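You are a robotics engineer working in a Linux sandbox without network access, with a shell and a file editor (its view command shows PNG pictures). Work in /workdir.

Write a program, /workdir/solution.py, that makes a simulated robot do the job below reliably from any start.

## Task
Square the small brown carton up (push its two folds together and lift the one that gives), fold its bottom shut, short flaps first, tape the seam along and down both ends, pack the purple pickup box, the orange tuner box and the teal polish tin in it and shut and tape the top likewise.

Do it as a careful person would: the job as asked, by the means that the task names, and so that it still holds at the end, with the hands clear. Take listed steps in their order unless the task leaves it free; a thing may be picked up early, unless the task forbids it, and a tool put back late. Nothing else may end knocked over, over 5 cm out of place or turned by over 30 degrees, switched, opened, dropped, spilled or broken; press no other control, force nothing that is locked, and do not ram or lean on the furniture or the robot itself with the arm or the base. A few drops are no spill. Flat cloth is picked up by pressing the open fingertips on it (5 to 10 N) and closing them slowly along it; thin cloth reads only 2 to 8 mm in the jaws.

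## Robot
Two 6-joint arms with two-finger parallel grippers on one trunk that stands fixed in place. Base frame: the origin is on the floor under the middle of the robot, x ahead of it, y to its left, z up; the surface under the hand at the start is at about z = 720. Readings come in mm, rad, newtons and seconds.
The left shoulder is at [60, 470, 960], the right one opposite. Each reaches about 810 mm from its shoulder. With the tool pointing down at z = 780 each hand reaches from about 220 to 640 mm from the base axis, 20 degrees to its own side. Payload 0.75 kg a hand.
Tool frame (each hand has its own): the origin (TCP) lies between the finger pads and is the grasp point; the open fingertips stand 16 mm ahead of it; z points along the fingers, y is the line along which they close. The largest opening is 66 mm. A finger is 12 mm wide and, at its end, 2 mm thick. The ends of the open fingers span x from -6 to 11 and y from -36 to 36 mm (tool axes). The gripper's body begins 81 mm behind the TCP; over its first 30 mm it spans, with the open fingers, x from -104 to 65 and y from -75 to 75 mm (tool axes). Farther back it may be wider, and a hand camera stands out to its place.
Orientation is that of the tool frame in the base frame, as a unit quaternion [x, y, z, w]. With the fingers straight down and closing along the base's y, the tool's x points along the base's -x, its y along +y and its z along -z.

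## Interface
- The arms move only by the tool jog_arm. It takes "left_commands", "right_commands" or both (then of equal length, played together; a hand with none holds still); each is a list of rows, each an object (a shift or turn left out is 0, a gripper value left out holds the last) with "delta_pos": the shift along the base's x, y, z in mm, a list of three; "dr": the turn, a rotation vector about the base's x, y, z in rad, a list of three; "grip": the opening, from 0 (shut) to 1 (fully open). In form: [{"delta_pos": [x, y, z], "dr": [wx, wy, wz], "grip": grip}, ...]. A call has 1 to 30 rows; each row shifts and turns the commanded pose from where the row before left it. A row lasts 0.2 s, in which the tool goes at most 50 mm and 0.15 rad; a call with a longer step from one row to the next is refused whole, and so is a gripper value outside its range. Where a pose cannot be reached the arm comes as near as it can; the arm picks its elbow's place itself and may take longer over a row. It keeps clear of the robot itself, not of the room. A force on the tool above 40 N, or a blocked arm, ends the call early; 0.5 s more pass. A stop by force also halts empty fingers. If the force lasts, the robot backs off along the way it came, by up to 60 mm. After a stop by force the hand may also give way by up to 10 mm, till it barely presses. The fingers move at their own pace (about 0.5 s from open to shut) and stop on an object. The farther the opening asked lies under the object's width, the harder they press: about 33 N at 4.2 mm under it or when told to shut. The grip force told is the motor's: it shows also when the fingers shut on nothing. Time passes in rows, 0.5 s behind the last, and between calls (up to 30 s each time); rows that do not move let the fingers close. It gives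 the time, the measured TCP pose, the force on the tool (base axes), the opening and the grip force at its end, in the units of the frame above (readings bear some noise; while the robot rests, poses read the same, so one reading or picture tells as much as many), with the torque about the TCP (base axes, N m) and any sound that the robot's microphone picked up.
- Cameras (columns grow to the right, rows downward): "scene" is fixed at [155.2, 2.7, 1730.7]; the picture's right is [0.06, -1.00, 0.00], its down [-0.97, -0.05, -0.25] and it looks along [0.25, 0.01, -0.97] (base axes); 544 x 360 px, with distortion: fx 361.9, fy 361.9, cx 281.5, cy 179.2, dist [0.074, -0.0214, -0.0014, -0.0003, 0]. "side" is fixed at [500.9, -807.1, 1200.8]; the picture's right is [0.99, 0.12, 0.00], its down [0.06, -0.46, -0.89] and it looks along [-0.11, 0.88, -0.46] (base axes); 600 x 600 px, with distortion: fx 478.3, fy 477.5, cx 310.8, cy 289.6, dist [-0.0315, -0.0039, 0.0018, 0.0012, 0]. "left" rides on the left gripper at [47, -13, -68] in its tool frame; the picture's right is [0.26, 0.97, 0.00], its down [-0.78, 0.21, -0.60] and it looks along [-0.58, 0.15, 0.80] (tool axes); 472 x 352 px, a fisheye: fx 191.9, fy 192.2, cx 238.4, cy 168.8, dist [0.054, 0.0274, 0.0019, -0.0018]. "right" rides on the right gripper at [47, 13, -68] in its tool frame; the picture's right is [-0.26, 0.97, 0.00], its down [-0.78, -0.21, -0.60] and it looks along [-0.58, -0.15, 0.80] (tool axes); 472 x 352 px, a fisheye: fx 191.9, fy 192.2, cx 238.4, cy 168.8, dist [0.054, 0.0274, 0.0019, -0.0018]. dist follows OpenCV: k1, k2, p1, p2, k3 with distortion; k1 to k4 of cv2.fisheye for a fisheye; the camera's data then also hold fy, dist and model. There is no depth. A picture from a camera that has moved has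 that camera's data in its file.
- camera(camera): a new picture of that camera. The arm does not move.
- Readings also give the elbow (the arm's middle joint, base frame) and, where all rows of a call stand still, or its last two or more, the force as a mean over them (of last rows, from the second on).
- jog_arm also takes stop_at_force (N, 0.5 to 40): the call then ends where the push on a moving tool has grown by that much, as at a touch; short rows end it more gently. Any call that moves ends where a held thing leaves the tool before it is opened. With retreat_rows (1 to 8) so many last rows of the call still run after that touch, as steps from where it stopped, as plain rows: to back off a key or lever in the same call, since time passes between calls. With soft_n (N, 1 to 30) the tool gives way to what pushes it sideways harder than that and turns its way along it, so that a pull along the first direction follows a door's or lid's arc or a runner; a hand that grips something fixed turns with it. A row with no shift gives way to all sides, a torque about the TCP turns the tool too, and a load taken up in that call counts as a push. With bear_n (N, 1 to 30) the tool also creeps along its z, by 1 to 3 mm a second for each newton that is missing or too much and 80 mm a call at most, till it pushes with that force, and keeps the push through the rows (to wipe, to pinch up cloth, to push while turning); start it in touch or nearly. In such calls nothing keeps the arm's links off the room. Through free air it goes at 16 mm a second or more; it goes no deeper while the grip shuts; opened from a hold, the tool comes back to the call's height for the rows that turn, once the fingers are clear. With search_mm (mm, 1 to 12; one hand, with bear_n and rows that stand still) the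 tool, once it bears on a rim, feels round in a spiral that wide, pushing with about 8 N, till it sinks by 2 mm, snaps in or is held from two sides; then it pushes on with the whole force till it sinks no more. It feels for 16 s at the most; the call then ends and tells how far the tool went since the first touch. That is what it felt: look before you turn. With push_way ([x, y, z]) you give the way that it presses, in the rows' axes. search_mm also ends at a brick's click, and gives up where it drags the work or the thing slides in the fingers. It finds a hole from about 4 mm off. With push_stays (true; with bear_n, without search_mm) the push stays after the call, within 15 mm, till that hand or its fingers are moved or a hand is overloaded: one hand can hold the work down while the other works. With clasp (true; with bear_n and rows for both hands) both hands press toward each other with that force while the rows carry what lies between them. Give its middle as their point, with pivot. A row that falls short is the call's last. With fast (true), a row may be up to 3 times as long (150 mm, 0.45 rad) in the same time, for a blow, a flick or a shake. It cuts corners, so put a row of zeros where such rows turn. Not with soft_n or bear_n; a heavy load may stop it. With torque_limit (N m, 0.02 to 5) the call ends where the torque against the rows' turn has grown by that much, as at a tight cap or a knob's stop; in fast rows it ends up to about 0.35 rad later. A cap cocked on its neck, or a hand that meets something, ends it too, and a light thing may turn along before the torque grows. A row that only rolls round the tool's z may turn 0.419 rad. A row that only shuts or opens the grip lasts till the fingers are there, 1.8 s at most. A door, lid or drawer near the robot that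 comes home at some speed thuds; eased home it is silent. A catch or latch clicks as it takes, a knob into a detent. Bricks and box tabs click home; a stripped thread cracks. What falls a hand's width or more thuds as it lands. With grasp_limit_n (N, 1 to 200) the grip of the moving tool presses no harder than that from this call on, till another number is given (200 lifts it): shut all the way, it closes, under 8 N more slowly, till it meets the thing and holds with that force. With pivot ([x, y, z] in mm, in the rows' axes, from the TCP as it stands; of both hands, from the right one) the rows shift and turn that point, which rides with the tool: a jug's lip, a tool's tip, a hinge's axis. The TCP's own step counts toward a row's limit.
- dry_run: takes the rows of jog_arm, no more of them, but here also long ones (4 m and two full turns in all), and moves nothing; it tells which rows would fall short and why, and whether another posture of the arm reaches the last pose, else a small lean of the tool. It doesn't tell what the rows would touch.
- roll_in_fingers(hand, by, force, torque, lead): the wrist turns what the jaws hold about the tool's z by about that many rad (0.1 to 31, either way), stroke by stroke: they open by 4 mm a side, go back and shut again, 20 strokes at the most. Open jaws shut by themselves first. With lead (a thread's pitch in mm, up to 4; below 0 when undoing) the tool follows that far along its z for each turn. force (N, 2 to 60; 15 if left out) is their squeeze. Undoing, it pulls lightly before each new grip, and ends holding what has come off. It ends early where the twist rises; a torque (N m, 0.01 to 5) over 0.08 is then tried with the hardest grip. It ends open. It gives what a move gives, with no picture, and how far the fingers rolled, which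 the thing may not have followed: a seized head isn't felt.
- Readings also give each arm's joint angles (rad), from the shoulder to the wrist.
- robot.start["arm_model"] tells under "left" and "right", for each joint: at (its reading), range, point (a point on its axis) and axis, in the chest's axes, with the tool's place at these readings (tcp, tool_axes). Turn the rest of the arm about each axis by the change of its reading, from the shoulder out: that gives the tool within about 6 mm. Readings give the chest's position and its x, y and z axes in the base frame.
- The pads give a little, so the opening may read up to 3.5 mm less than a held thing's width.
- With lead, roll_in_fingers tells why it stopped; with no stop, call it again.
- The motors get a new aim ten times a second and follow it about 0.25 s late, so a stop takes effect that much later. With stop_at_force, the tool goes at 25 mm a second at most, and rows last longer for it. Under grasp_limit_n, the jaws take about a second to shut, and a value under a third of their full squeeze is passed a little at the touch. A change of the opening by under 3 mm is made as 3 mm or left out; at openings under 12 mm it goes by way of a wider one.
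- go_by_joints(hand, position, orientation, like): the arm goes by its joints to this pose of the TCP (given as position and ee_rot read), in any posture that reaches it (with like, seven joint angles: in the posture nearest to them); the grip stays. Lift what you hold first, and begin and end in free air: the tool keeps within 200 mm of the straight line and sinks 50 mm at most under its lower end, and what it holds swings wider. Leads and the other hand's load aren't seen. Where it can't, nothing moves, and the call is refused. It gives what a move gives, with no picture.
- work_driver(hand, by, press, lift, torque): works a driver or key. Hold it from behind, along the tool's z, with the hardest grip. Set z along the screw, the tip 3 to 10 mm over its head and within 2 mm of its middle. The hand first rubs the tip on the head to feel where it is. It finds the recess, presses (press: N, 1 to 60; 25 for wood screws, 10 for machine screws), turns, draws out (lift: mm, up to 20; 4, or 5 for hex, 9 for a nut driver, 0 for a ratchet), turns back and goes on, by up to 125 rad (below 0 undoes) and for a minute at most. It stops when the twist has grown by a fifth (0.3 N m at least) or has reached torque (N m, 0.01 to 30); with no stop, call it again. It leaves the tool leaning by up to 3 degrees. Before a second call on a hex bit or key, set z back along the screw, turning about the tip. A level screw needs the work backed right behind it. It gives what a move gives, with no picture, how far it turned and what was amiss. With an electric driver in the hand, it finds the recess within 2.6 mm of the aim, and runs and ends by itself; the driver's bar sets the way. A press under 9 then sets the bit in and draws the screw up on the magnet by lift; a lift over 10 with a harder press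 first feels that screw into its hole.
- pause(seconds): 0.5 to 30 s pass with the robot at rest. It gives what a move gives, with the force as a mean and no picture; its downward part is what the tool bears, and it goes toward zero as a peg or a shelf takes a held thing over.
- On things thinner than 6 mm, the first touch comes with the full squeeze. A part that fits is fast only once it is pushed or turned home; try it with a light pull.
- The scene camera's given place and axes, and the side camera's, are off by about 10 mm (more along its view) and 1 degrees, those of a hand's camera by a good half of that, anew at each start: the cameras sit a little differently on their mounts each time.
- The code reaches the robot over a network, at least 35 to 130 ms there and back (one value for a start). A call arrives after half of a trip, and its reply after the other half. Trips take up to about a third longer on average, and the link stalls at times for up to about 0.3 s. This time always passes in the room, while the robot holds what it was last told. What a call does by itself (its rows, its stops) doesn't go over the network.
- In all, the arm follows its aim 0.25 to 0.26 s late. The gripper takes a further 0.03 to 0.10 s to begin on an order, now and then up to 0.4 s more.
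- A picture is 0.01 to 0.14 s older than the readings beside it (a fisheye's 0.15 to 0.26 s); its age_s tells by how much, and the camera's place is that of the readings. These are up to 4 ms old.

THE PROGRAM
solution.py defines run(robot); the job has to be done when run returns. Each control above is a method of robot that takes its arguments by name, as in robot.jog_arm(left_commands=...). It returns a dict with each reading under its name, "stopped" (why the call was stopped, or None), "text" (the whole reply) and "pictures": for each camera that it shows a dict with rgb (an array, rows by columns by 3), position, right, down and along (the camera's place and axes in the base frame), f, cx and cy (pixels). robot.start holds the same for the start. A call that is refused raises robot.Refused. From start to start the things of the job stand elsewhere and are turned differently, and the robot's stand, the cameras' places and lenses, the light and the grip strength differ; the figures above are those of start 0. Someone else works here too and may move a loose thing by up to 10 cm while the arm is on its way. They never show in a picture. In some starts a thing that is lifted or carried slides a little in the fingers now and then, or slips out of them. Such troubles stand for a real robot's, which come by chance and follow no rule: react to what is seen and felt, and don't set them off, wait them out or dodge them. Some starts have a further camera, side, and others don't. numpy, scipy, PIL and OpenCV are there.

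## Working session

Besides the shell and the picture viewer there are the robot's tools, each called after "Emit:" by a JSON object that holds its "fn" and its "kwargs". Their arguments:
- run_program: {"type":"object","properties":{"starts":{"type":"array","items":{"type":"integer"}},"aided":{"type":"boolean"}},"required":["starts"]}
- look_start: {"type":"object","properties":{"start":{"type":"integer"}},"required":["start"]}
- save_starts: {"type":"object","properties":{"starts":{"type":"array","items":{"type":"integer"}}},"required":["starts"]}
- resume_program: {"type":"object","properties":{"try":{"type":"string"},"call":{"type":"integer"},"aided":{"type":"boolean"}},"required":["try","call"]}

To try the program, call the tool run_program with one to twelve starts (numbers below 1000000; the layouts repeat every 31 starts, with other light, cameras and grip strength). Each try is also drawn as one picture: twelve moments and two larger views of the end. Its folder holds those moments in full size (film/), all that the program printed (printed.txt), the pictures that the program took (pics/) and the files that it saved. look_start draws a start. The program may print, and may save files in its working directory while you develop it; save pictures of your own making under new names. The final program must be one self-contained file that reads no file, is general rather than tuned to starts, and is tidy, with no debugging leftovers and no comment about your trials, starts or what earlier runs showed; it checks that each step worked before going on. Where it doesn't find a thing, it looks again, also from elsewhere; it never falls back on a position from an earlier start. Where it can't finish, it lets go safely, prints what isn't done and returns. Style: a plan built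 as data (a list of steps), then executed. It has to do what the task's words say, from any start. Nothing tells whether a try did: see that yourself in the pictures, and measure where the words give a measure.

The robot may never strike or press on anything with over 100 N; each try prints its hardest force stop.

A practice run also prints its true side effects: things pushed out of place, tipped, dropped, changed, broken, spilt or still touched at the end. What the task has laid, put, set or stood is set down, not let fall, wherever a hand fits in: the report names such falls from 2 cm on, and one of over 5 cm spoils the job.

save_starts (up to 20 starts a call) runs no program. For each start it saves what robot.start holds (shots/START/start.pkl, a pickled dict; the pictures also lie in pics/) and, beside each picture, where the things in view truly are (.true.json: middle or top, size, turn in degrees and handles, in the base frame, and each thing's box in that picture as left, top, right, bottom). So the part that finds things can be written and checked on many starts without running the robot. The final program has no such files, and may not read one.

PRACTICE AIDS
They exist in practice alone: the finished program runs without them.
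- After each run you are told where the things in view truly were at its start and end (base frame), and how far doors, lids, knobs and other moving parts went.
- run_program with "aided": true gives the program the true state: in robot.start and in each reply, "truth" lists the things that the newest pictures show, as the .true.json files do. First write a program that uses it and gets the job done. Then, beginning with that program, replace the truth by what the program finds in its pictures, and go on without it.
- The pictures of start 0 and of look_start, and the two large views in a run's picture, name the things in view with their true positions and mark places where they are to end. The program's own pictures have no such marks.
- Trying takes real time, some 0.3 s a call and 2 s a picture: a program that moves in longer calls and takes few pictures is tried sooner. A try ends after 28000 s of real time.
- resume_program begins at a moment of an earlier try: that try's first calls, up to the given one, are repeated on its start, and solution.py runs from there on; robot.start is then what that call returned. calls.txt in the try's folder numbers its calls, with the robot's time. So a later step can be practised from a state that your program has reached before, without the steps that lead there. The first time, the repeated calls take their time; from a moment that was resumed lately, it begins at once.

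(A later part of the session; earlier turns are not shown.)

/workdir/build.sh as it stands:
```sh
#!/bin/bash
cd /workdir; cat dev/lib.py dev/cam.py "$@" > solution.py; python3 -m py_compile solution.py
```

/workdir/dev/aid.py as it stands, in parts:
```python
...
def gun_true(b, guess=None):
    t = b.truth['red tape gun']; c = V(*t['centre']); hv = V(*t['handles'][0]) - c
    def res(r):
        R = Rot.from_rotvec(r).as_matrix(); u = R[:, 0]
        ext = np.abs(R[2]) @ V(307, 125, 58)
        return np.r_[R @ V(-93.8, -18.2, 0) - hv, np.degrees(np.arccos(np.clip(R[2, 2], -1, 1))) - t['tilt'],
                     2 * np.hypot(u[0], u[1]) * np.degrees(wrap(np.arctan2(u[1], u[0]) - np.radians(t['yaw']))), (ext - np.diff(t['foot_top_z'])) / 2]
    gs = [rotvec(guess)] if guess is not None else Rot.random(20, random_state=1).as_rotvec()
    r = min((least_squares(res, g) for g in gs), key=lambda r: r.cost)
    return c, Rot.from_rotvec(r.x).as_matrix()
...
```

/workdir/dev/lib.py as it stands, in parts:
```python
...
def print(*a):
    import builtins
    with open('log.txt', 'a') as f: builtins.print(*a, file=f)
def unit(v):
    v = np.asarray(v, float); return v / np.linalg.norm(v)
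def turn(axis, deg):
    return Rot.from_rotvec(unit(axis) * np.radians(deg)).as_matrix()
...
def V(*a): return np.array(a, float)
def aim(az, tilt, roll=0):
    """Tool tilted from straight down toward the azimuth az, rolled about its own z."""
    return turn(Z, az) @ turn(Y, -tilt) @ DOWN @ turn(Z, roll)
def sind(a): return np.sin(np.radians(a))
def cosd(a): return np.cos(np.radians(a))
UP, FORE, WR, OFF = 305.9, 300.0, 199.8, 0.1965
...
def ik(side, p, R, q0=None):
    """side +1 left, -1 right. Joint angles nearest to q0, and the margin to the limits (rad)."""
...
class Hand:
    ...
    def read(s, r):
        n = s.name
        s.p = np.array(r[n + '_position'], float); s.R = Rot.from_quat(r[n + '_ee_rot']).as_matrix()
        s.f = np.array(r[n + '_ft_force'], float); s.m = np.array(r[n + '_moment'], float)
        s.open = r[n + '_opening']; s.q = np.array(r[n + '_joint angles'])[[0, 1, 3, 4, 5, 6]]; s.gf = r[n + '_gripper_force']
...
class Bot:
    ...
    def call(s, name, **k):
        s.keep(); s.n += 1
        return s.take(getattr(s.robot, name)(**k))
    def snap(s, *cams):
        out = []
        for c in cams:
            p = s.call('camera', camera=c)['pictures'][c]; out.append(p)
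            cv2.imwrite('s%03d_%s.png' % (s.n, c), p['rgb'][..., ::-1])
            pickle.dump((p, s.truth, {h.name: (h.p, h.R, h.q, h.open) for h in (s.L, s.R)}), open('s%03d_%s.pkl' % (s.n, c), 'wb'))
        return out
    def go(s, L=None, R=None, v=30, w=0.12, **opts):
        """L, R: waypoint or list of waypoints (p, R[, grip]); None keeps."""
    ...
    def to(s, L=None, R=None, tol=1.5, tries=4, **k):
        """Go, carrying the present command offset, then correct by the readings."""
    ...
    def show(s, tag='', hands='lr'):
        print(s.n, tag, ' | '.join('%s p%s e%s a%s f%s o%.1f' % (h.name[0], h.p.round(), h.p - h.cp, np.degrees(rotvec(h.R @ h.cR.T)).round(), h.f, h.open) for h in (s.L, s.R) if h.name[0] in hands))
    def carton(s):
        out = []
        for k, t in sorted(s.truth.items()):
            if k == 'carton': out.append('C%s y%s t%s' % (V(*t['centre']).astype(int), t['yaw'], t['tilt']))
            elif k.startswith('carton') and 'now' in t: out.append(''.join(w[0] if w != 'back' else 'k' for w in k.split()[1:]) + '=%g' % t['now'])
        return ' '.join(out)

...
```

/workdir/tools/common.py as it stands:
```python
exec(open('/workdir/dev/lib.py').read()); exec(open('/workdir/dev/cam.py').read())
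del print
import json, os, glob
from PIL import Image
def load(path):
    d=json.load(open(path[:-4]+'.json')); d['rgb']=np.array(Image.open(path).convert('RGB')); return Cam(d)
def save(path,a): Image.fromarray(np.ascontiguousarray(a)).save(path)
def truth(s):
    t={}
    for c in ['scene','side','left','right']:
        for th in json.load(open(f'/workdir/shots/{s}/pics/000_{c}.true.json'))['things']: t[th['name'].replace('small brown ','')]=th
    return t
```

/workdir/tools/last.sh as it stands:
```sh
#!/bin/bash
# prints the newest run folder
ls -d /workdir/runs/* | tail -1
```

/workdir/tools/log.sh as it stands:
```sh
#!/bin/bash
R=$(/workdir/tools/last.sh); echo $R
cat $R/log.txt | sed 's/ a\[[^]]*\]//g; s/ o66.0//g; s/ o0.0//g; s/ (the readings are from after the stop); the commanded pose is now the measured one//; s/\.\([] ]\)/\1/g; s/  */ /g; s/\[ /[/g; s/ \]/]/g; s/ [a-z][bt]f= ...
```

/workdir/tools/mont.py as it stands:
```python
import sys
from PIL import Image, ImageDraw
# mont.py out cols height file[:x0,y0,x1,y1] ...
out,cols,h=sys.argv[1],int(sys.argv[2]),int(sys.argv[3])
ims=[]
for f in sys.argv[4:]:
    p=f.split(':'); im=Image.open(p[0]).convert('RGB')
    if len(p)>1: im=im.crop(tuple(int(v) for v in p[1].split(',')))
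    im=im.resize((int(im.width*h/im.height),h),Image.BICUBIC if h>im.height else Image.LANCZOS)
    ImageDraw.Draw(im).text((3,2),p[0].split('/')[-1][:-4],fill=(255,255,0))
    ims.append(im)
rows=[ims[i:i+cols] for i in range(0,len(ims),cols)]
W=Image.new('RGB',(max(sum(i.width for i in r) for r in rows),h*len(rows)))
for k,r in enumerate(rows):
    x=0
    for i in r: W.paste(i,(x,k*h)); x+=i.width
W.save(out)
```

View /workdir/runs/014_start8/film.png

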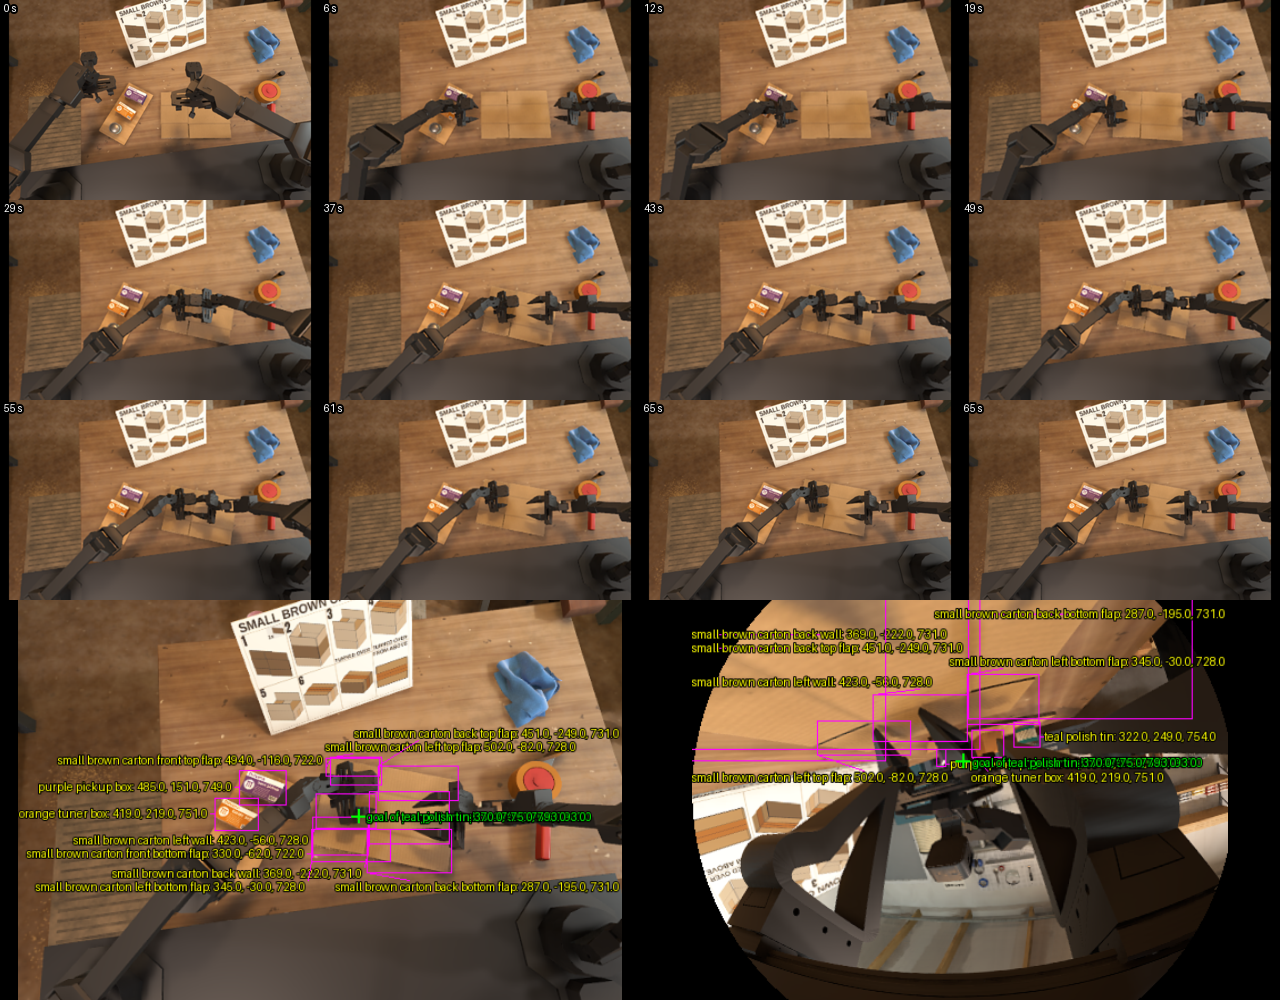

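```bash
cd /workdir && cat >> dev/lib.py <<'EOF'
def axes(side, q):
    """Joint axes and points on them, and the TCP pose, at the joint angles q."""
    s = -side; az = s * q[0]; n = V(-np.sin(az), np.cos(az), 0); sh = V(60, 470 * side, 960)
    def along(a): return V(np.cos(az) * np.sin(a), np.sin(az) * np.sin(a), np.cos(a))
    el = sh + UP * along(q[1] + OFF); f = along(q[1] + q[2]); w = el + FORE * f
    A = np.column_stack([np.cross(n, f), n, f]) @ turn(Z, np.degrees(s * q[3])); B = A @ turn(Y, np.degrees(q[4])); R = B @ turn(Z, np.degrees(s * q[5]))
    return [s * Z, n, n, s * f, A[:, 1], s * B[:, 2]], [sh, sh, el, w, w, w], w + WR * R[:, 2], R
def jac(side, q):
    ax, pt, p, R = axes(side, q)
    return np.array([np.r_[np.cross(a, p - o), a] for a, o in zip(ax, pt)]).T
EOF
cat > tools/fitk.py <<'EOF'
exec(open('/workdir/tools/common.py').read())
rows=[]
for r,hi in (('012',99),('013',99),('011',99),('010',99),('009',99)):
    H=pickle.load(open(glob.glob(f'/workdir/runs/{r}_*/state.pkl')[0],'rb'))
    for k,v in H.items():
        st=pickle.loads(v)
        for n,side in (('left',1),('right',-1)):
            h=st[n]
            q,_=ik(side,h['p'],h['R'],h['q']); qc,_=ik(side,h['cp'],h['cR'],h['q'])
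            _,_,p,R=axes(side,h['q'])
            tau=jac(side,q).T@np.r_[h['f'],h['m']*1000]/1000
            rows.append(np.r_[q-qc,tau,np.linalg.norm(p-h['p']),side,int(r)])
A=np.array(rows); print(A.shape,'fk err',A[:,12].max())
import matplotlib; matplotlib.use('Agg'); import matplotlib.pyplot as plt
fig,ax=plt.subplots(2,3,figsize=(12,6))
for j in range(6):
    ax.flat[j].scatter(np.degrees(A[:,j]),A[:,6+j],c=A[:,14]+A[:,13]*2,s=8); ax.flat[j].grid()
    m=np.abs(A[:,j])>0.004; print(j,'K',(A[m,j]@A[m,6+j])/(A[m,j]@A[m,j]))
plt.tight_layout(); plt.savefig('/workdir/view/k.png',dpi=80)
EOF
python3 tools/fitk.py
```

```text
(336, 15) fk err 1.212894725297387Traceback (most recent call last):
  File "/workdir/tools/fitk.py", line 14, in <module>
    import matplotlib; matplotlib.use('Agg'); import matplotlib.pyplot as plt
    ^^^^^^^^^^^^^^^^^
ModuleNotFoundError: No module named 'matplotlib'
```

```bash
cd /workdir && cat >> tools/common.py <<'EOF'
def scatter(sets,path,cols=3,size=(330,260)):
    W,H=size; im=np.full((H*((len(sets)+cols-1)//cols),W*cols,3),255,np.uint8)
    pal=[(200,0,0),(0,140,0),(0,0,220),(200,120,0),(160,0,160),(0,150,150),(90,90,90)]
    for i,(name,x,y,c) in enumerate(sets):
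        ox,oy=(i%cols)*W,(i//cols)*H; x=np.array(x,float); y=np.array(y,float)
        fx=lambda v:int(ox+15+(v-x.min())/(np.ptp(x)+1e-9)*(W-30)); fy=lambda v:int(oy+H-15-(v-y.min())/(np.ptp(y)+1e-9)*(H-40))
        if x.min()<0<x.max(): cv2.line(im,(fx(0),oy+20),(fx(0),oy+H-10),(200,200,200))
        if y.min()<0<y.max(): cv2.line(im,(ox+10,fy(0)),(ox+W-10,fy(0)),(200,200,200))
        for a,b_,k in zip(x,y,c): cv2.circle(im,(fx(a),fy(b_)),2,pal[int(k)%7],-1)
        cv2.putText(im,'%s x %.3g..%.3g y %.3g..%.3g'%(name,x.min(),x.max(),y.min(),y.max()),(ox+5,oy+14),0,0.42,(0,0,0))
    save(path,im)
EOF
python3 - <<'EOF'
s=open('/workdir/tools/fitk.py').read()
s=s[:s.index('import matplotlib')]+'''
scatter([('j%d'%j,np.degrees(A[:,j]),A[:,6+j],(A[:,14]-9)) for j in range(6)],'/workdir/view/k.png')
for j in range(6):
    m=np.abs(A[:,j])>0.004; print(j,'K',(A[m,j]@A[m,6+j])/(A[m,j]@A[m,j]))
'''
open('/workdir/tools/fitk.py','w').write(s)
EOF
python3 tools/fitk.py
```

```text
(336, 15) fk err 1.212894725297387
0 K 64.10439839529239
1 K 111.88421372494557
2 K 52.258457633936025
3 K 11.990173089127259
4 K 59.20059414868093
5 K 5.473411113040134
```

View /workdir/view/k.png

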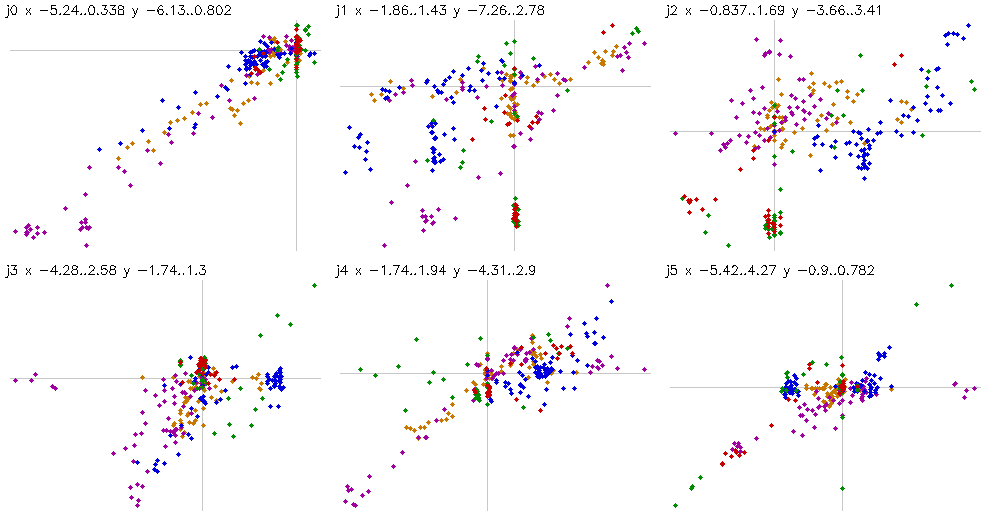

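```bash
cd /workdir && cat >> dev/lib.py <<'EOF'
STIFF = V(75, 265, 227, 40, 120, 11) * 1000
def lean(h, p, R, F, at=None):
    """The command under which the hand rests at (p, R) while it exerts the force F at the point at."""
    q, _ = ik(h.side, p, R, h.q); M = np.zeros(3) if at is None else np.cross(at - p, F)
    _, _, p0, R0 = axes(h.side, q); _, _, p1, R1 = axes(h.side, q + jac(h.side, q).T @ np.r_[F, M] / STIFF)
    return p + p1 - p0, R1 @ R0.T @ R
EOF
cat > dev/e.py <<'EOF'
def main(b):
    c=V(357,-88,720); d=turn(Z,-96)@X; a=np.cross(Z,d); L,R=b.L,b.R
    def P(s,t,z): return c+d*s+a*t+Z*z     # s from the front wall's middle toward the right fold
    RL=aim(-96,33); RR=aim(84,25,0)
    def tp(p,R): return (p-R@V(9,0,16),R,0.8)
    def sh(tag='',h='lr'): b.show(tag,h); print(b.carton())
    b.go(L=[tp(P(-130,0,150),RL),tp(P(-125,0,25),RL)],R=[tp(P(265,0,150),RR),tp(P(262,0,25),RR)])
    b.to(L=tp(P(-122,0,10),RL),R=tp(P(262,0,10),RR),v=5,tol=1)
    b.go(R=(R.cp-Z*20,None),v=2,stop_at_force=4)
    b.go(L=(L.cp-Z*20,None),v=2,stop_at_force=4)
    l0=L.p.copy(); zr=R.p[2]
    b.go(R=(R.cp+Z*5,None),L=lean(L,l0,RL,-Z*4),v=2); sh('touch')
    b.go(R=(R.cp-d*45,None),v=3,stop_at_force=6); sh('meet')
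    r0=R.p.copy(); r0[2]=zr+2
    for F in (12,25):
        b.go(R=lean(R,r0,RR,-d*F),L=lean(L,l0,RL,d*F*0.8-Z*4),v=4); sh('F%d'%F)
    def arc(th): return r0+140*(Z*(sind(th)-sind(2))+d*(cosd(th)-cosd(2)))
    for th,F in ((8,25),(14,25),(20,15),(30,8),(45,4)):
        b.go(R=lean(R,arc(th),RR,-d*F),L=lean(L,l0,RL,d*F*0.8-Z*4),v=6); sh('th%d'%th)
        if th==14 and b.truth['carton right wall']['now']<5: return
    b.snap('side')
    def push(s,z):
        b.go(R=tp(P(s,0,z),aim(84,60)),v=10); sh('push %d'%s,'r')
    push(215,75)
    for s in (175,150,125,105,90,70,50):
        push(s,75)
        if s in (150,105,70,50):
            if s in (105,50): b.snap('side')
            push(s+80,75); b.call('pause',seconds=3); sh('rest','')
    b.snap('side','scene')
EOF
./build.sh dev/e.py
```

```text
(no output)
```

Emit:
{"fn": "run_program", "kwargs": {"starts": [8], "aided": true}}

```text
start 8: the program ran to its end; ended at 69 s after 37 calls; force stops 1, the hardest at 41 N; side effects: order tuners is still touched; picture: runs/015_start8/film.png
truly, at the start (base frame, mm): small brown carton middle [357.0, -88.0, 722.0], turned -96.0 degrees; purple pickup box middle [477.0, 131.0, 749.0], turned -122.0 degrees; small brown carton inside top [313.0, -84.0, 793.0], turned -96.0 degrees; orange tuner box middle [399.0, 186.0, 751.0], turned -129.0 degrees; teal polish tin middle [322.0, 241.0, 754.0], turned -125.0 degrees; order board middle [399.0, 186.0, 724.0], turned -125.0 degrees; small brown carton left wall middle [361.0, -53.0, 728.0], turned to 2.0 degrees (shut 90.0, open 0.0); small brown carton left bottom flap middle [279.0, -45.0, 728.0], turned to 0.0 degrees (shut 90.0, open 0.0); small brown carton front bottom flap middle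 [271.0, -79.0, 722.0], turned to 0.0 degrees (shut 90.0, open 0.0); small brown carton left top flap middle [443.0, -62.0, 728.0], turned to 0.0 degrees (shut 90.0, open 0.0); small brown carton front top flap middle [443.0, -98.0, 722.0], turned to 0.0 degrees (shut 90.0, open 0.0); small brown carton back wall middle [342.0, -227.0, 731.0], turned to 178.0 degrees (shut 90.0, open 0.0); small brown carton back bottom flap middle [256.0, -218.0, 731.0], turned to 0.0 degrees (shut 90.0, open 0.0); small brown carton back top flap middle [428.0, -237.0, 731.0], turned to 0.0 degrees (shut 90.0, open 0.0); small brown carton right wall middle [338.0, -263.0, 724.0], turned to 2.0 degrees (shut 90.0, open 0.0); small brown carton right bottom flap middle [256.0, -254.0, 724.0], turned to -0.0 degrees (shut 90.0, open 0.0)
truly, at the end (base frame, mm): small brown carton middle [387.0, -59.0, 722.0], turned -97.0 degrees; purple pickup box middle [480.0, 135.0, 749.0], turned -123.0 degrees; small brown carton inside top [343.0, -53.0, 793.0], turned -97.0 degrees; orange tuner box middle [402.0, 190.0, 751.0], turned -129.0 degrees; teal polish tin middle [322.0, 241.0, 754.0], turned -125.0 degrees; small brown carton back wall middle [370.0, -194.0, 759.0], turned to 166.1 degrees (shut 90.0, open 0.0); small brown carton right wall middle [365.0, -231.0, 739.0], turned to 13.9 degrees (shut 90.0, open 0.0); small brown carton left wall middle [392.0, -22.0, 742.0], turned to 13.9 degrees (shut 90.0, open 0.0); small brown carton right bottom flap middle [283.0, -220.0, 739.0], turned to 0.2 degrees (shut 90.0, open 0.0); small brown carton back bottom flap middle [284.0, -183.0, 759.0], turned to -0.0 degrees (shut 90.0, open 0.0); small brown carton left bottom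 flap middle [311.0, -11.0, 742.0], turned to 0.0 degrees (shut 90.0, open 0.0); small brown carton right top flap middle [447.0, -242.0, 739.0], turned to -0.0 degrees (shut 90.0, open 0.0); small brown carton left top flap middle [474.0, -33.0, 742.0], turned to 0.0 degrees (shut 90.0, open 0.0); small brown carton back top flap middle [455.0, -205.0, 759.0], turned to 0.0 degrees (shut 90.0, open 0.0); small brown carton front bottom flap middle [302.0, -48.0, 722.0], turned to 0.3 degrees (shut 90.0, open 0.0); order board middle [399.0, 186.0, 724.0], turned -125.0 degrees
truly, parts that move: small brown carton left wall turns from 90 (shut) to 0 (open) degrees: 2 at the start, 2 to 44.6 on the way, 13.9 at the end; small brown carton left bottom flap turns from 90 (shut) to 0 (open) degrees: 0 at the start, 0 to 0 on the way, 0 at the end; small brown carton front bottom flap turns from 90 (shut) to 0 (open) degrees: 0 at the start, 0 to 0.3 on the way, 0.3 at the end; small brown carton left top flap turns from 90 (shut) to 0 (open) degrees: 0 at the start, 0 to 0 on the way, 0 at the end; small brown carton front top flap turns from 90 (shut) to 0 (open) degrees: 0 at the start, 0 to 0 on the way, 0 at the end; small brown carton back wall turns from 90 (shut) to 0 (open) degrees: 178 at the start, 135.5 to 178 on the way, 166.1 at the end; small brown carton back bottom flap turns from 90 (shut) to 0 (open) degrees: 0 at the start, 0 to 0 on the way, -0 at the end; small brown carton back top flap turns from 90 (shut) to 0 (open) degrees: 0 at the start, 0 to 0 on the way, 0 at the end
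```

```bash
cd /workdir && tools/log.sh
```

```text
/workdir/runs/015_start8

 ! 6 stopped in row 6 (right hand): the force on the tool changed by as much as was asked; the commanded pose now lies on the row's line, as far along as the tool got []
 ! 7 stopped in row 10 (left hand): the force on the tool changed by as much as was asked; the commanded pose now lies on the row's line, as far along as the tool got []
8 touch l p[369 32 739] e[2.1 -3.4 5.6] f[0.3 -0.4 7.4] o53.1 | r p[327 -347 741] e[-0.7 0.3 -3.3] f[1.3 1.6 -2.3] o53.1 C[357 -88 722] y-96.0 t0 lw=2
 ! 9 stopped in row 13 (right hand): the force on the tool changed by as much as was asked; the commanded pose now lies on the row's line, as far along as the tool got []
9 meet l p[374 35 739] e[6.6 -0.6 6] f[0.6 -1.1 0.4] o53.1 | r p[330 -324 743] e[0 0 0] f[0.2 0 -0.2] o53.1 C[364 -79 722] y-99.0 t0 lw=2
10 F12 l p[373 34 740] e[23.2 17.7 -0.4] f[1 10.9 3.8] o53.1 | r p[334 -323 743] e[6.6 -14 -1.7] f[0.2 -12.4 0.8] o52.8 C[365 -78 722] y-99.0 t0 lw=2
11 F25 l p[375 35 740] e[44.3 37.9 -7.4] f[2.2 22.6 0.8] o53.1 | r p[333 -321 743] e[8.9 -27.6 -5.5] f[-2.8 -22.2 -1.2] o52.8 C[366 -77 722] y-99.0 t0 lw=2
12 th8 l p[375 34 741] e[44.2 37.6 -6.9] f[2.8 21.8 5.5] o53.1 | r p[333 -320 754] e[8.7 -27.3 -9] f[-0.6 -22.7 -2.7] o52.8 C[366 -77 722] y-99.0 t0 lw=7.2
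13 th14 l p[375 34 741] e[44.4 37.5 -6.6] f[2.5 23.7 5.4] o53.1 | r p[334 -318 770] e[9.5 -28.1 -7.1] f[-1.3 -23.2 -0.8] o52.8 C[366 -77 722] y-99.0 t0 lw=14.2
14 th20 l p[375 34 741] e[29.4 22.4 -0.5] f[0.9 13.7 6.2] o53.1 | r p[332 -315 783] e[4.2 -17.8 -6.1] f[-0.9 -14.2 -0.6] o52.8 C[366 -77 722] y-99.0 t0 lw=20
15 th30 l p[376 35 741] e[19.7 11.8 3.6] f[0.8 9.6 4.5] o53.4 | r p[332 -308 802] e[1.6 -12.2 -6.8] f[-2.3 -10 0.3] o52.8 C[366 -77 722] y-100.0 t0 lw=29.2
16 th45 l p[376 36 742] e[14.8 6.6 6.1] f[0.2 9.5 9.8] o53.7 | r p[336 -288 831] e[2.6 -10.1 -6.2] f[-0.1 -5.9 -0.4] o52.8 C[366 -78 722] y-100.0 t0 lw=44.5
18 push 215 r p[336 -310 812] e[2.6 1.1 1.6] f[0.5 0 1.4] o53.1 C[366 -79 728] y-99.0 t3 lw=26.6
19 push 175 r p[352 -294 814] e[14.5 -23.2 2.8] f[-4 -22.2 11.5] o52.5 C[377 -69 722] y-98.0 t0 lw=36.3
 ! 20 stopped in row 3 (right hand): the force on the tool passed its limit at 41 N []
20 push 150 r p[368 -287 816] e[0 0 0] f[-1.3 -1.3 1.3] o53.1 C[388 -60 723] y-97.0 t0 lw=36
21 push 230 r p[334 -325 813] e[2.4 1.3 2.2] f[-0.6 0.9 1.5] o53.1 C[387 -59 722] y-97.0 t0 lw=13.9
22 rest  C[387 -59 722] y-97.0 t0 lw=13.9
23 push 125 r p[340 -221 812] e[-2.8 0.4 1.4] f[-1.9 -1.1 1.9] o53.1 C[387 -59 722] y-97.0 t0 lw=13.9
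24 push 105 r p[343 -202 812] e[-2.4 -0.8 1.4] f[-2.8 -1.7 2.8] o53.1 C[387 -59 722] y-97.0 t0 lw=13.9
26 push 185 r p[336 -280 808] e[-0.2 1.7 -2.4] f[1.7 -0.1 -2.4] o53.1 C[387 -59 722] y-97.0 t0 lw=13.9
27 rest  C[387 -59 722] y-97.0 t0 lw=13.9
28 push 90 r p[345 -188 810] e[-1.8 -1 -0.3] f[-2.3 -1.3 1.3] o53.1 C[387 -59 722] y-97.0 t0 lw=13.9
29 push 70 r p[347 -168 812] e[-1.8 -1.6 0.7] f[-1.3 -1.5 2] o53.1 C[387 -59 722] y-97.0 t0 lw=13.9
30 push 150 r p[340 -245 806] e[0.2 1.3 -4.7] f[0.9 -0.2 -2.7] o53.1 C[387 -59 722] y-97.0 t0 lw=13.9
31 rest  C[387 -59 722] y-97.0 t0 lw=13.9
32 push 50 r p[349 -149 812] e[-1.6 -2.2 1] f[-1.2 -0.5 1.6] o53.1 C[387 -59 722] y-97.0 t0 lw=13.9
34 push 130 r p[342 -226 805] e[-0.4 0.6 -5.8] f[2.8 0.7 -2.6] o53.1 C[387 -59 722] y-97.0 t0 lw=13.9
35 rest  C[387 -59 722] y-97.0 t0 lw=13.9
```

```bash
cd /workdir && cat > dev/e.py <<'EOF'
RESUME=(15,17)
def main(b):
    c=V(366,-78,720); d=turn(Z,-99)@X; a=np.cross(Z,d); L,R=b.L,b.R
    def sh(tag='',h='lr'): b.show(tag,h); print(b.carton())
    tip=R.p+R.R@V(2,0,16); hinge=c+d*105+Z*3; e=tip-hinge; print(e@d,e@a,e[2])
    def at(th,r,tilt):
        Rm=aim(81,tilt); return (hinge+r*(d*cosd(th)+Z*sind(th))+(d*sind(th)-Z*cosd(th))*4-Rm@V(-4,0,16),Rm)
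    def rest(th):
        for t in range(th,th-60,-20): b.go(R=at(t,115,70),v=10)
        sh('back','r'); b.call('pause',seconds=5); sh('rest','')
    for th,r,tilt in ((55,135,45),(65,128,55),(75,120,60),(90,115,60)):
        b.go(R=at(th,r,tilt),v=8); sh('th%d'%th,'r')
    b.snap('side')
    rest(90)
    for top in (105,120,135):
        for th in range(70,top+1,5): b.go(R=at(th,115,60),v=12)
        sh('th%d'%top); b.snap('side')
        rest(top)
    b.snap('side','scene')
EOF
./build.sh dev/e.py
```

```text
(no output)
```

Emit:
{"fn": "resume_program", "kwargs": {"try": "runs/015_start8", "call": 17, "aided": true}}

```text
start 8: the program ran to its end; ended at 103 s after 59 calls; force stops 2, the hardest at 40 N; side effects: order carton right is still touched; order carton does not stay where it was left; picture: runs/016_start8/film.png
truly, at the start (base frame, mm): small brown carton middle [357.0, -88.0, 722.0], turned -96.0 degrees; purple pickup box middle [477.0, 131.0, 749.0], turned -122.0 degrees; small brown carton inside top [313.0, -84.0, 793.0], turned -96.0 degrees; orange tuner box middle [399.0, 186.0, 751.0], turned -129.0 degrees; teal polish tin middle [322.0, 241.0, 754.0], turned -125.0 degrees; order board middle [399.0, 186.0, 724.0], turned -125.0 degrees; small brown carton left wall middle [361.0, -53.0, 728.0], turned to 2.0 degrees (shut 90.0, open 0.0); small brown carton left bottom flap middle [279.0, -45.0, 728.0], turned to 0.0 degrees (shut 90.0, open 0.0); small brown carton front bottom flap middle [271.0, -79.0, 722.0], turned to 0.0 degrees (shut 90.0, open 0.0); small brown carton left top flap middle [443.0, -62.0, 728.0], turned to 0.0 degrees (shut 90.0, open 0.0); small brown carton front top flap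 middle [443.0, -98.0, 722.0], turned to 0.0 degrees (shut 90.0, open 0.0); small brown carton back wall middle [342.0, -227.0, 731.0], turned to 178.0 degrees (shut 90.0, open 0.0); small brown carton back bottom flap middle [256.0, -218.0, 731.0], turned to 0.0 degrees (shut 90.0, open 0.0); small brown carton back top flap middle [428.0, -237.0, 731.0], turned to 0.0 degrees (shut 90.0, open 0.0); small brown carton right wall middle [338.0, -263.0, 724.0], turned to 2.0 degrees (shut 90.0, open 0.0); small brown carton right bottom flap middle [256.0, -254.0, 724.0], turned to -0.0 degrees (shut 90.0, open 0.0)
truly, at the end (base frame, mm): small brown carton middle [371.0, -92.0, 778.0], turned -93.0 degrees; purple pickup box middle [486.0, 144.0, 749.0], turned -121.0 degrees; small brown carton inside top [330.0, -51.0, 839.0], turned -93.0 degrees; orange tuner box middle [403.0, 193.0, 751.0], turned -127.0 degrees; teal polish tin middle [322.0, 243.0, 754.0], turned -124.0 degrees; small brown carton right wall middle [365.0, -224.0, 890.0], turned to 20.0 degrees (shut 90.0, open 0.0); small brown carton back wall middle [368.0, -175.0, 892.0], turned to 160.0 degrees (shut 90.0, open 0.0); small brown carton right bottom flap middle [283.0, -219.0, 891.0], turned to 0.2 degrees (shut 90.0, open 0.0); small brown carton back bottom flap middle [282.0, -170.0, 893.0], turned to 0.0 degrees (shut 90.0, open 0.0); small brown carton left wall middle [374.0, -43.0, 780.0], turned to 20.0 degrees (shut 90.0, open 0.0); small brown carton right top flap middle [447.0, -229.0, 888.0], turned to -0.0 degrees (shut 90.0, open 0.0); small brown carton back top flap middle [454.0, -180.0, 891.0], turned to 0.0 degrees (shut 90.0, open 0.0); small brown carton left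 top flap middle [456.0, -49.0, 779.0], turned to 1.5 degrees (shut 90.0, open 0.0); order board middle [401.0, 190.0, 724.0], turned -124.0 degrees; small brown carton left bottom flap middle [292.0, -38.0, 781.0], turned to 0.0 degrees (shut 90.0, open 0.0); small brown carton front bottom flap middle [285.0, -86.0, 779.0], turned to 0.3 degrees (shut 90.0, open 0.0)
truly, parts that move: small brown carton left wall turns from 90 (shut) to 0 (open) degrees: 2 at the start, 2 to 74.4 on the way, 20 at the end; small brown carton left bottom flap turns from 90 (shut) to 0 (open) degrees: 0 at the start, 0 to 0 on the way, 0 at the end; small brown carton front bottom flap turns from 90 (shut) to 0 (open) degrees: 0 at the start, 0 to 0.3 on the way, 0.3 at the end; small brown carton left top flap turns from 90 (shut) to 0 (open) degrees: 0 at the start, 0 to 1.7 on the way, 1.5 at the end; small brown carton front top flap turns from 90 (shut) to 0 (open) degrees: 0 at the start, 0 to 0.1 on the way, 0.1 at the end; small brown carton back wall turns from 90 (shut) to 0 (open) degrees: 178 at the start, 105.6 to 178 on the way, 160 at the end; small brown carton back bottom flap turns from 90 (shut) to 0 (open) degrees: 0 at the start, 0 to 0 on the way, 0 at the end; small brown carton back top flap turns from 90 (shut) to 0 (open) degrees: 0 at the start, 0 to 0 on the way, 0 at the end
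```

```bash
cd /workdir && tools/log.sh; R=$(tools/last.sh); python3 tools/mont.py view/m.png 3 380 $(for f in $R/s*side.png; do echo $f:100,130,480,480; done)
```

```text
/workdir/runs/016_start8

102.46150947854416 2.5162541362049984 92.4122397567163
18 th55 r p[341 -278 842] e[5.9 -2.2 2.7] f[0 -3.5 2.1] o52.8 C[369 -79 722] y-98.0 t0 lw=51.1
19 th65 r p[347 -259 854] e[8.6 -5.2 10.6] f[-7.9 -14.3 21.8] o53.7 C[369 -79 722] y-98.0 t0 lw=61.8
20 th75 r p[352 -232 864] e[10.5 -0.5 21.4] f[-11 -11.5 34.4] o54.0 C[370 -78 722] y-98.0 t0 lw=74.4
 ! 21 stopped in row 2 (right hand): the force on the tool passed its limit at 40 N []
21 th90 r p[351 -231 858] e[0 0 0] f[1.3 0.2 -2.6] o53.1 C[374 -74 753] y-99.0 t17 lw=40.1
 ? ik right margin -0.04 jump 0.04 [2.5 33.5 140.7 99.3 69 -173.9] [335 -273.9 810.2]
25 back r p[340 -273 818] e[4.6 1.2 8.1] f[0.8 0.6 1.1] o53.1 C[372 -76 730] y-100.0 t5 lw=36.3
26 rest  C[372 -76 730] y-100.0 t4 lw=36.3
34 th105 l p[382 40 742] e[20.1 10.8 6.3] f[0 1.1 0.6] o53.1 | r p[350 -175 846] e[-0.7 -3.4 6.4] f[-1.9 -1.8 1.1] o53.1 C[377 -65 772] y-98.0 t29 lw=33.8
38 back r p[342 -249 835] e[3.6 0.4 7.4] f[1.2 0.2 0.3] o53.1 C[374 -74 743] y-100.0 t12 lw=33.2
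39 rest  C[374 -74 743] y-100.0 t12 lw=33.2
50 th120 l p[385 43 742] e[23.8 13.6 6.3] f[-1.7 4.2 4.4] o52.8 | r p[362 -156 835] e[6.6 -12 5.7] f[-4.3 -12.2 7.9] o53.1 C[384 -59 776] y-96.0 t31 lw=27.1
54 back r p[344 -221 838] e[1.2 0.6 0.7] f[3.1 0.4 -3.6] o53.1 C[362 -119 778] y-88.0 t32 lw=19.4
55 rest  C[361 -119 778] y-88.0 t32 lw=19.4
 ! 69 stopped in row 1 (right hand): the force on the tool passed its limit at 40 N []
69 th135 l p[399 54 745] e[37.6 24.5 9.1] f[-0.2 0.4 1.8] o52.8 | r p[378 -154 819] e[0 0 0] f[1 -1.5 0.5] o53.1 C[397 -50 768] y-95.0 t27 lw=30.4
73 back r p[348 -191 837] e[0.2 0.8 -2.6] f[1.1 1.1 -4.2] o53.1 C[372 -91 778] y-93.0 t32 ltf=1.5 lw=20
74 rest  C[371 -92 778] y-93.0 t32 ltf=1.5 lw=20
```

View /workdir/view/m.png

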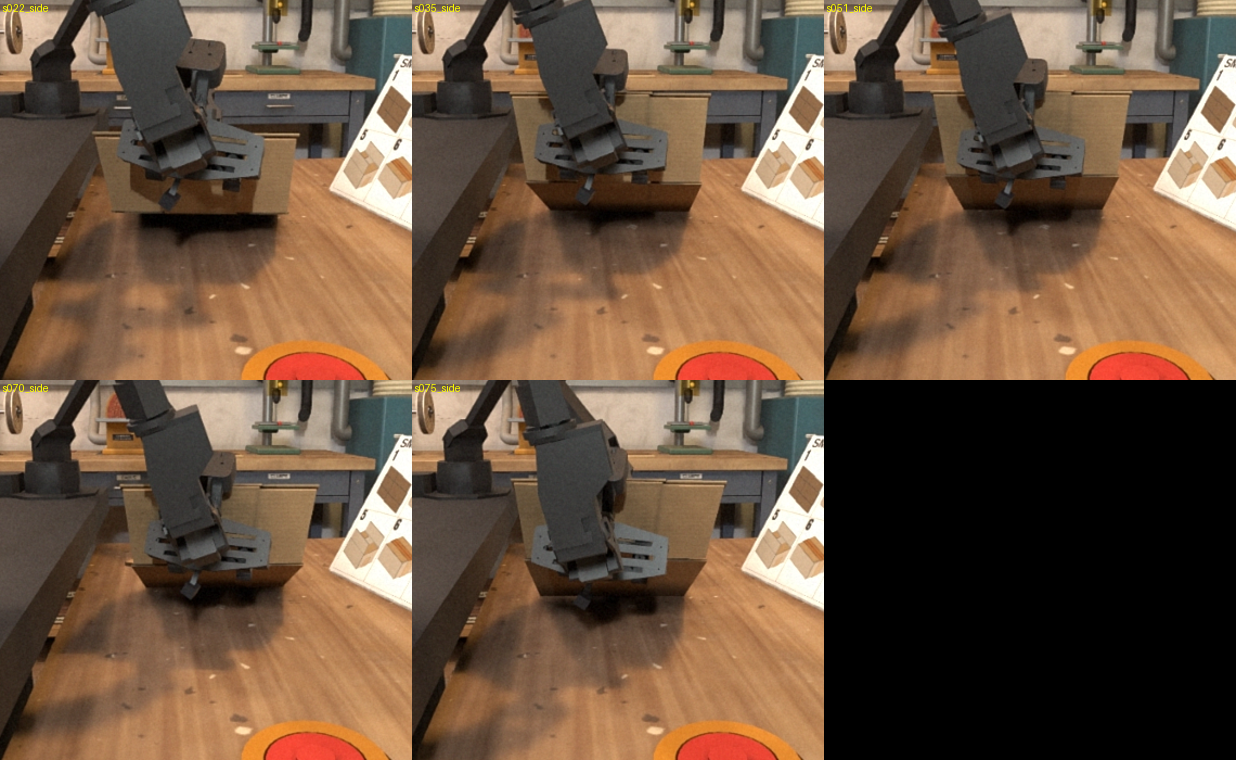

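```bash
cd /workdir
cat > dev/e.py <<'EOF'
RESUME=(15,17)
def main(b):
    c=V(366,-78,720); d=turn(Z,-99)@X; a=np.cross(Z,d); L,R=b.L,b.R
    def sh(tag='',h='lr'): b.show(tag,h); print(b.carton())
    T=V(-2,0,16); tip=R.p+R.R@T; left=c-d*105+Z*3; hinge=left+d*210; e=tip-hinge; r=np.linalg.norm(e); print(e@d,e@a,e[2],r)
    ltip=L.p+L.R@V(9,0,16)
    def at(th,F=4,up=3):
        Rm=aim(81,np.interp(th,(45,90),(25,52))); p=hinge+r*(d*cosd(th)+Z*sind(th)); g=unit(left-p)
        return lean(R,p+np.cross(a,g)*up-Rm@T,Rm,g*F)
    def lf(th,F=4):
        Rm=aim(-99,np.interp(th,(60,110),(33,55))); return lean(L,ltip-Rm@V(9,0,16)+Z*1,Rm,d*F-Z*2)
    def sweep(t0,t1):
        ths=np.linspace(t0,t1,int(abs(t1-t0)/3)+1)[1:]
        b.go(R=[at(t) for t in ths],L=[lf(t) for t in ths],v=12); sh('th%d'%t1)
    for t in (60,75,90,105,120): sweep(t-15,t)
    b.snap('side')
    for t in (105,90,75): sweep(t+15,t)
    b.go(R=(R.cp+d*40,None)); b.call('pause',seconds=3); sh('rest','')
    b.call('pause',seconds=20); sh('rest','')
    b.snap('side','scene')
EOF
./build.sh dev/e.py
```

```text
(no output)
```

Emit:
{"fn": "resume_program", "kwargs": {"try": "runs/015_start8", "call": 17, "aided": true}}

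```text
start 8: the program ran to its end; ended at 69 s after 14 calls; force stops 0; side effects: none; picture: runs/017_start8/film.png
truly, at the start (base frame, mm): small brown carton middle [357.0, -88.0, 722.0], turned -96.0 degrees; purple pickup box middle [477.0, 131.0, 749.0], turned -122.0 degrees; small brown carton inside top [313.0, -84.0, 793.0], turned -96.0 degrees; orange tuner box middle [399.0, 186.0, 751.0], turned -129.0 degrees; teal polish tin middle [322.0, 241.0, 754.0], turned -125.0 degrees; order board middle [399.0, 186.0, 724.0], turned -125.0 degrees; small brown carton left wall middle [361.0, -53.0, 728.0], turned to 2.0 degrees (shut 90.0, open 0.0); small brown carton left bottom flap middle [279.0, -45.0, 728.0], turned to 0.0 degrees (shut 90.0, open 0.0); small brown carton front bottom flap middle [271.0, -79.0, 722.0], turned to 0.0 degrees (shut 90.0, open 0.0); small brown carton left top flap middle [443.0, -62.0, 728.0], turned to 0.0 degrees (shut 90.0, open 0.0); small brown carton front top flap middle [443.0, -98.0, 722.0], turned to 0.0 degrees (shut 90.0, open 0.0); small brown carton back wall middle [342.0, -227.0, 731.0], turned to 178.0 degrees (shut 90.0, open 0.0); small brown carton back bottom flap middle [256.0, -218.0, 731.0], turned to 0.0 degrees (shut 90.0, open 0.0); small brown carton back top flap middle [428.0, -237.0, 731.0], turned to 0.0 degrees (shut 90.0, open 0.0); small brown carton right wall middle [338.0, -263.0, 724.0], turned to 2.0 degrees (shut 90.0, open 0.0); small brown carton right bottom flap middle [256.0, -254.0, 724.0], turned to -0.0 degrees (shut 90.0, open 0.0)
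truly, at the end (base frame, mm): small brown carton middle [363.0, -122.0, 722.0], turned -101.0 degrees; purple pickup box middle [476.0, 131.0, 749.0], turned -123.0 degrees; orange tuner box middle [395.0, 186.0, 751.0], turned -129.0 degrees; teal polish tin middle [322.0, 241.0, 754.0], turned -126.0 degrees; small brown carton left wall middle [381.0, -28.0, 793.0], turned to 80.5 degrees (shut 90.0, open 0.0); small brown carton right wall middle [340.0, -238.0, 792.0], turned to 80.5 degrees (shut 90.0, open 0.0); small brown carton left bottom flap middle [300.0, -13.0, 793.0], turned to 1.2 degrees (shut 90.0, open 0.0); small brown carton right top flap middle [421.0, -254.0, 792.0], turned to -0.0 degrees (shut 90.0, open 0.0); small brown carton left top flap middle [462.0, -44.0, 793.0], turned to 0.0 degrees (shut 90.0, open 0.0); small brown carton right bottom flap middle [259.0, -222.0, 792.0], turned to 0.2 degrees (shut 90.0, open 0.0); small brown carton back wall middle [358.0, -144.0, 864.0], turned to 99.5 degrees (shut 90.0, open 0.0); small brown carton back top flap middle [443.0, -161.0, 864.0], turned to 0.0 degrees (shut 90.0, open 0.0); small brown carton back bottom flap middle [274.0, -128.0, 864.0], turned to -0.0 degrees (shut 90.0, open 0.0); order board middle [399.0, 186.0, 724.0], turned -126.0 degrees; small brown carton front bottom flap middle [278.0, -105.0, 722.0], turned to 0.3 degrees (shut 90.0, open 0.0); small brown carton front top flap middle [447.0, -139.0, 722.0], turned to 0.4 degrees (shut 90.0, open 0.0)
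truly, parts that move: small brown carton left wall turns from 90 (shut) to 0 (open) degrees: 2 at the start, 2 to 135 on the way, 80.5 at the end; small brown carton left bottom flap turns from 90 (shut) to 0 (open) degrees: 0 at the start, 0 to 1.2 on the way, 1.2 at the end; small brown carton front bottom flap turns from 90 (shut) to 0 (open) degrees: 0 at the start, 0 to 0.3 on the way, 0.3 at the end; small brown carton left top flap turns from 90 (shut) to 0 (open) degrees: 0 at the start, 0 to 0 on the way, 0 at the end; small brown carton front top flap turns from 90 (shut) to 0 (open) degrees: 0 at the start, 0 to 0.4 on the way, 0.4 at the end; small brown carton back wall turns from 90 (shut) to 0 (open) degrees: 178 at the start, 45 to 178 on the way, 99.5 at the end; small brown carton back bottom flap turns from 90 (shut) to 0 (open) degrees: 0 at the start, 0 to 0 on the way, -0 at the end; small brown carton back top flap turns from 90 (shut) to 0 (open) degrees: 0 at the start, 0 to 0 on the way, 0 at the end
```

```bash
cd /workdir && tools/log.sh
```

```text
/workdir/runs/017_start8

98.82515981250276 2.3615281546920217 94.07146276069307 136.46035736846278
18 th60 l p[380 36 749] e[12 6.5 7.1] f[-2.1 8.4 7.9] o53.1 | r p[339 -261 852] e[3.2 -6.3 -4.7] f[1.9 -3.7 -0.6] o53.1 C[368 -74 723] y-101.0 t0 lw=57.6
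19 th75 l p[384 32 754] e[15.8 1.2 11.9] f[1.8 2.8 1.4] o53.1 | r p[342 -228 868] e[2.5 -4.4 0.4] f[-1.6 -2 2.1] o53.1 C[371 -84 722] y-100.0 t0 lw=76.4
20 th90 l p[388 30 764] e[19.6 -3.3 22.1] f[0.1 2.9 12.4] o53.1 | r p[348 -194 871] e[3.5 -3.3 1.8] f[-2.6 -2.9 2.8] o52.8 C[368 -96 722] y-99.0 t0 lw=96.3
21 th105 l p[393 25 776] e[24 -10.3 35.2] f[4.1 -1.3 20.2] o53.1 | r p[352 -160 863] e[2.5 -3.8 -1.1] f[-2.5 -4.3 1.9] o53.1 C[356 -121 731] y-103.0 t4 lw=121.9
22 th120 l p[393 25 779] e[24.4 -11 39.1] f[2.2 -1.9 26.7] o53.1 | r p[364 -135 854] e[9.4 -11.7 3.2] f[-5.8 -17.4 12.7] o53.1 C[375 -100 746] y-102.0 t13 lbf=1.2 lw=135
24 th105 l p[392 26 777] e[23.2 -9.7 36.5] f[4.5 -2.2 24.9] o53.1 | r p[352 -157 857] e[2.3 -0.8 -7.4] f[2.9 1 -2.8] o53.1 C[356 -127 729] y-104.0 t4 lbf=1.2 lw=125.8
25 th90 l p[387 31 764] e[18.3 -2.3 22.9] f[-0.8 3.2 17.4] o53.1 | r p[348 -189 866] e[3 1.7 -4.1] f[1.9 1.5 -1.4] o53.1 C[363 -122 722] y-101.0 t0 lbf=1.2 lw=108.9
26 th75 l p[379 33 752] e[10.8 1.8 9.8] f[1.1 1.6 2.6] o53.1 | r p[341 -222 865] e[1.4 1.9 -2.3] f[2.3 0.8 -2.2] o53.1 C[363 -122 722] y-101.0 t0 lbf=1.2 lw=96.5
28 rest  C[363 -122 722] y-101.0 t0 lbf=1.2 lw=80.5
29 rest  C[363 -122 722] y-101.0 t0 lbf=1.2 lw=80.5
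```

```bash
cd /workdir
cat > tools/layouts.py <<'EOF'
exec(open('/workdir/tools/common.py').read())
S=0.17; W,H=200,150
im=np.full((H*5,W*7,3),255,np.uint8)
for s in range(31):
    T=truth(s); ox,oy=(s%7)*W,(s//7)*H
    def px(p): return (int(ox+W/2-10-p[1]*S),int(oy+H+15-p[0]*S))
    def rect(c,yaw,l,w,col):
        d=turn(Z,yaw)@X; a=np.cross(Z,d); c=V(*c)
        cv2.polylines(im,[np.array([px(c+d*l/2*i+a*w/2*j) for i,j in ((1,1),(1,-1),(-1,-1),(-1,1))])],True,col)
    t=T['carton']; d=turn(Z,t['yaw'])@X; rect(V(*t['centre'])+70*d,t['yaw'],350,241,(150,90,20))
    for k,col in (('order board',(0,0,0)),('purple pickup box',(150,0,200)),('orange tuner box',(255,120,0)),('teal polish tin',(0,160,160)),('red tape gun',(255,0,0))):
        if k in T: t=T[k]; rect(t['centre'],t['yaw'],*t['size'][:2],col)
    cv2.line(im,px((175,500)),px((175,-600)),(120,120,120)); cv2.drawMarker(im,px((400,0)),(0,0,255),0,6); cv2.drawMarker(im,px((400,-100)),(0,0,255),0,6)
    cv2.putText(im,str(s),(ox+4,oy+14),0,0.5,(0,0,0))
save('/workdir/view/layouts.png',im)
EOF
python3 tools/layouts.py
```

```text
Traceback (most recent call last):
  File "/workdir/tools/layouts.py", line 10, in <module>
    t=T['carton']; d=turn(Z,t['yaw'])@X; rect(V(*t['centre'])+70*d,t['yaw'],350,241,(150,90,20))
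      ~^^^^^^^^^^
KeyError: 'carton'
```

View /workdir/view/layouts.png

```text
The path /workdir/view/layouts.png does not exist. Please provide a valid path.
```

```bash
cd /workdir && python3 - <<'EOF'
s=open('tools/common.py').read()
s=s.replace("    return t\n","""    if 'carton' not in t and 'carton right wall' in t:
        w=t['carton right wall']; ax=V(*w['axis']); d=unit(np.cross(Z,ax)); p=V(*w['pivot'])
        if (V(*w['centre'])-p)@d<0: d=-d
        t['carton']={'centre':list(p-105*d),'yaw':np.degrees(np.arctan2(d[1],d[0]))}
    return t
""",1)
open('tools/common.py','w').write(s)
EOF
python3 tools/layouts.py
```

```text
(no output)
```

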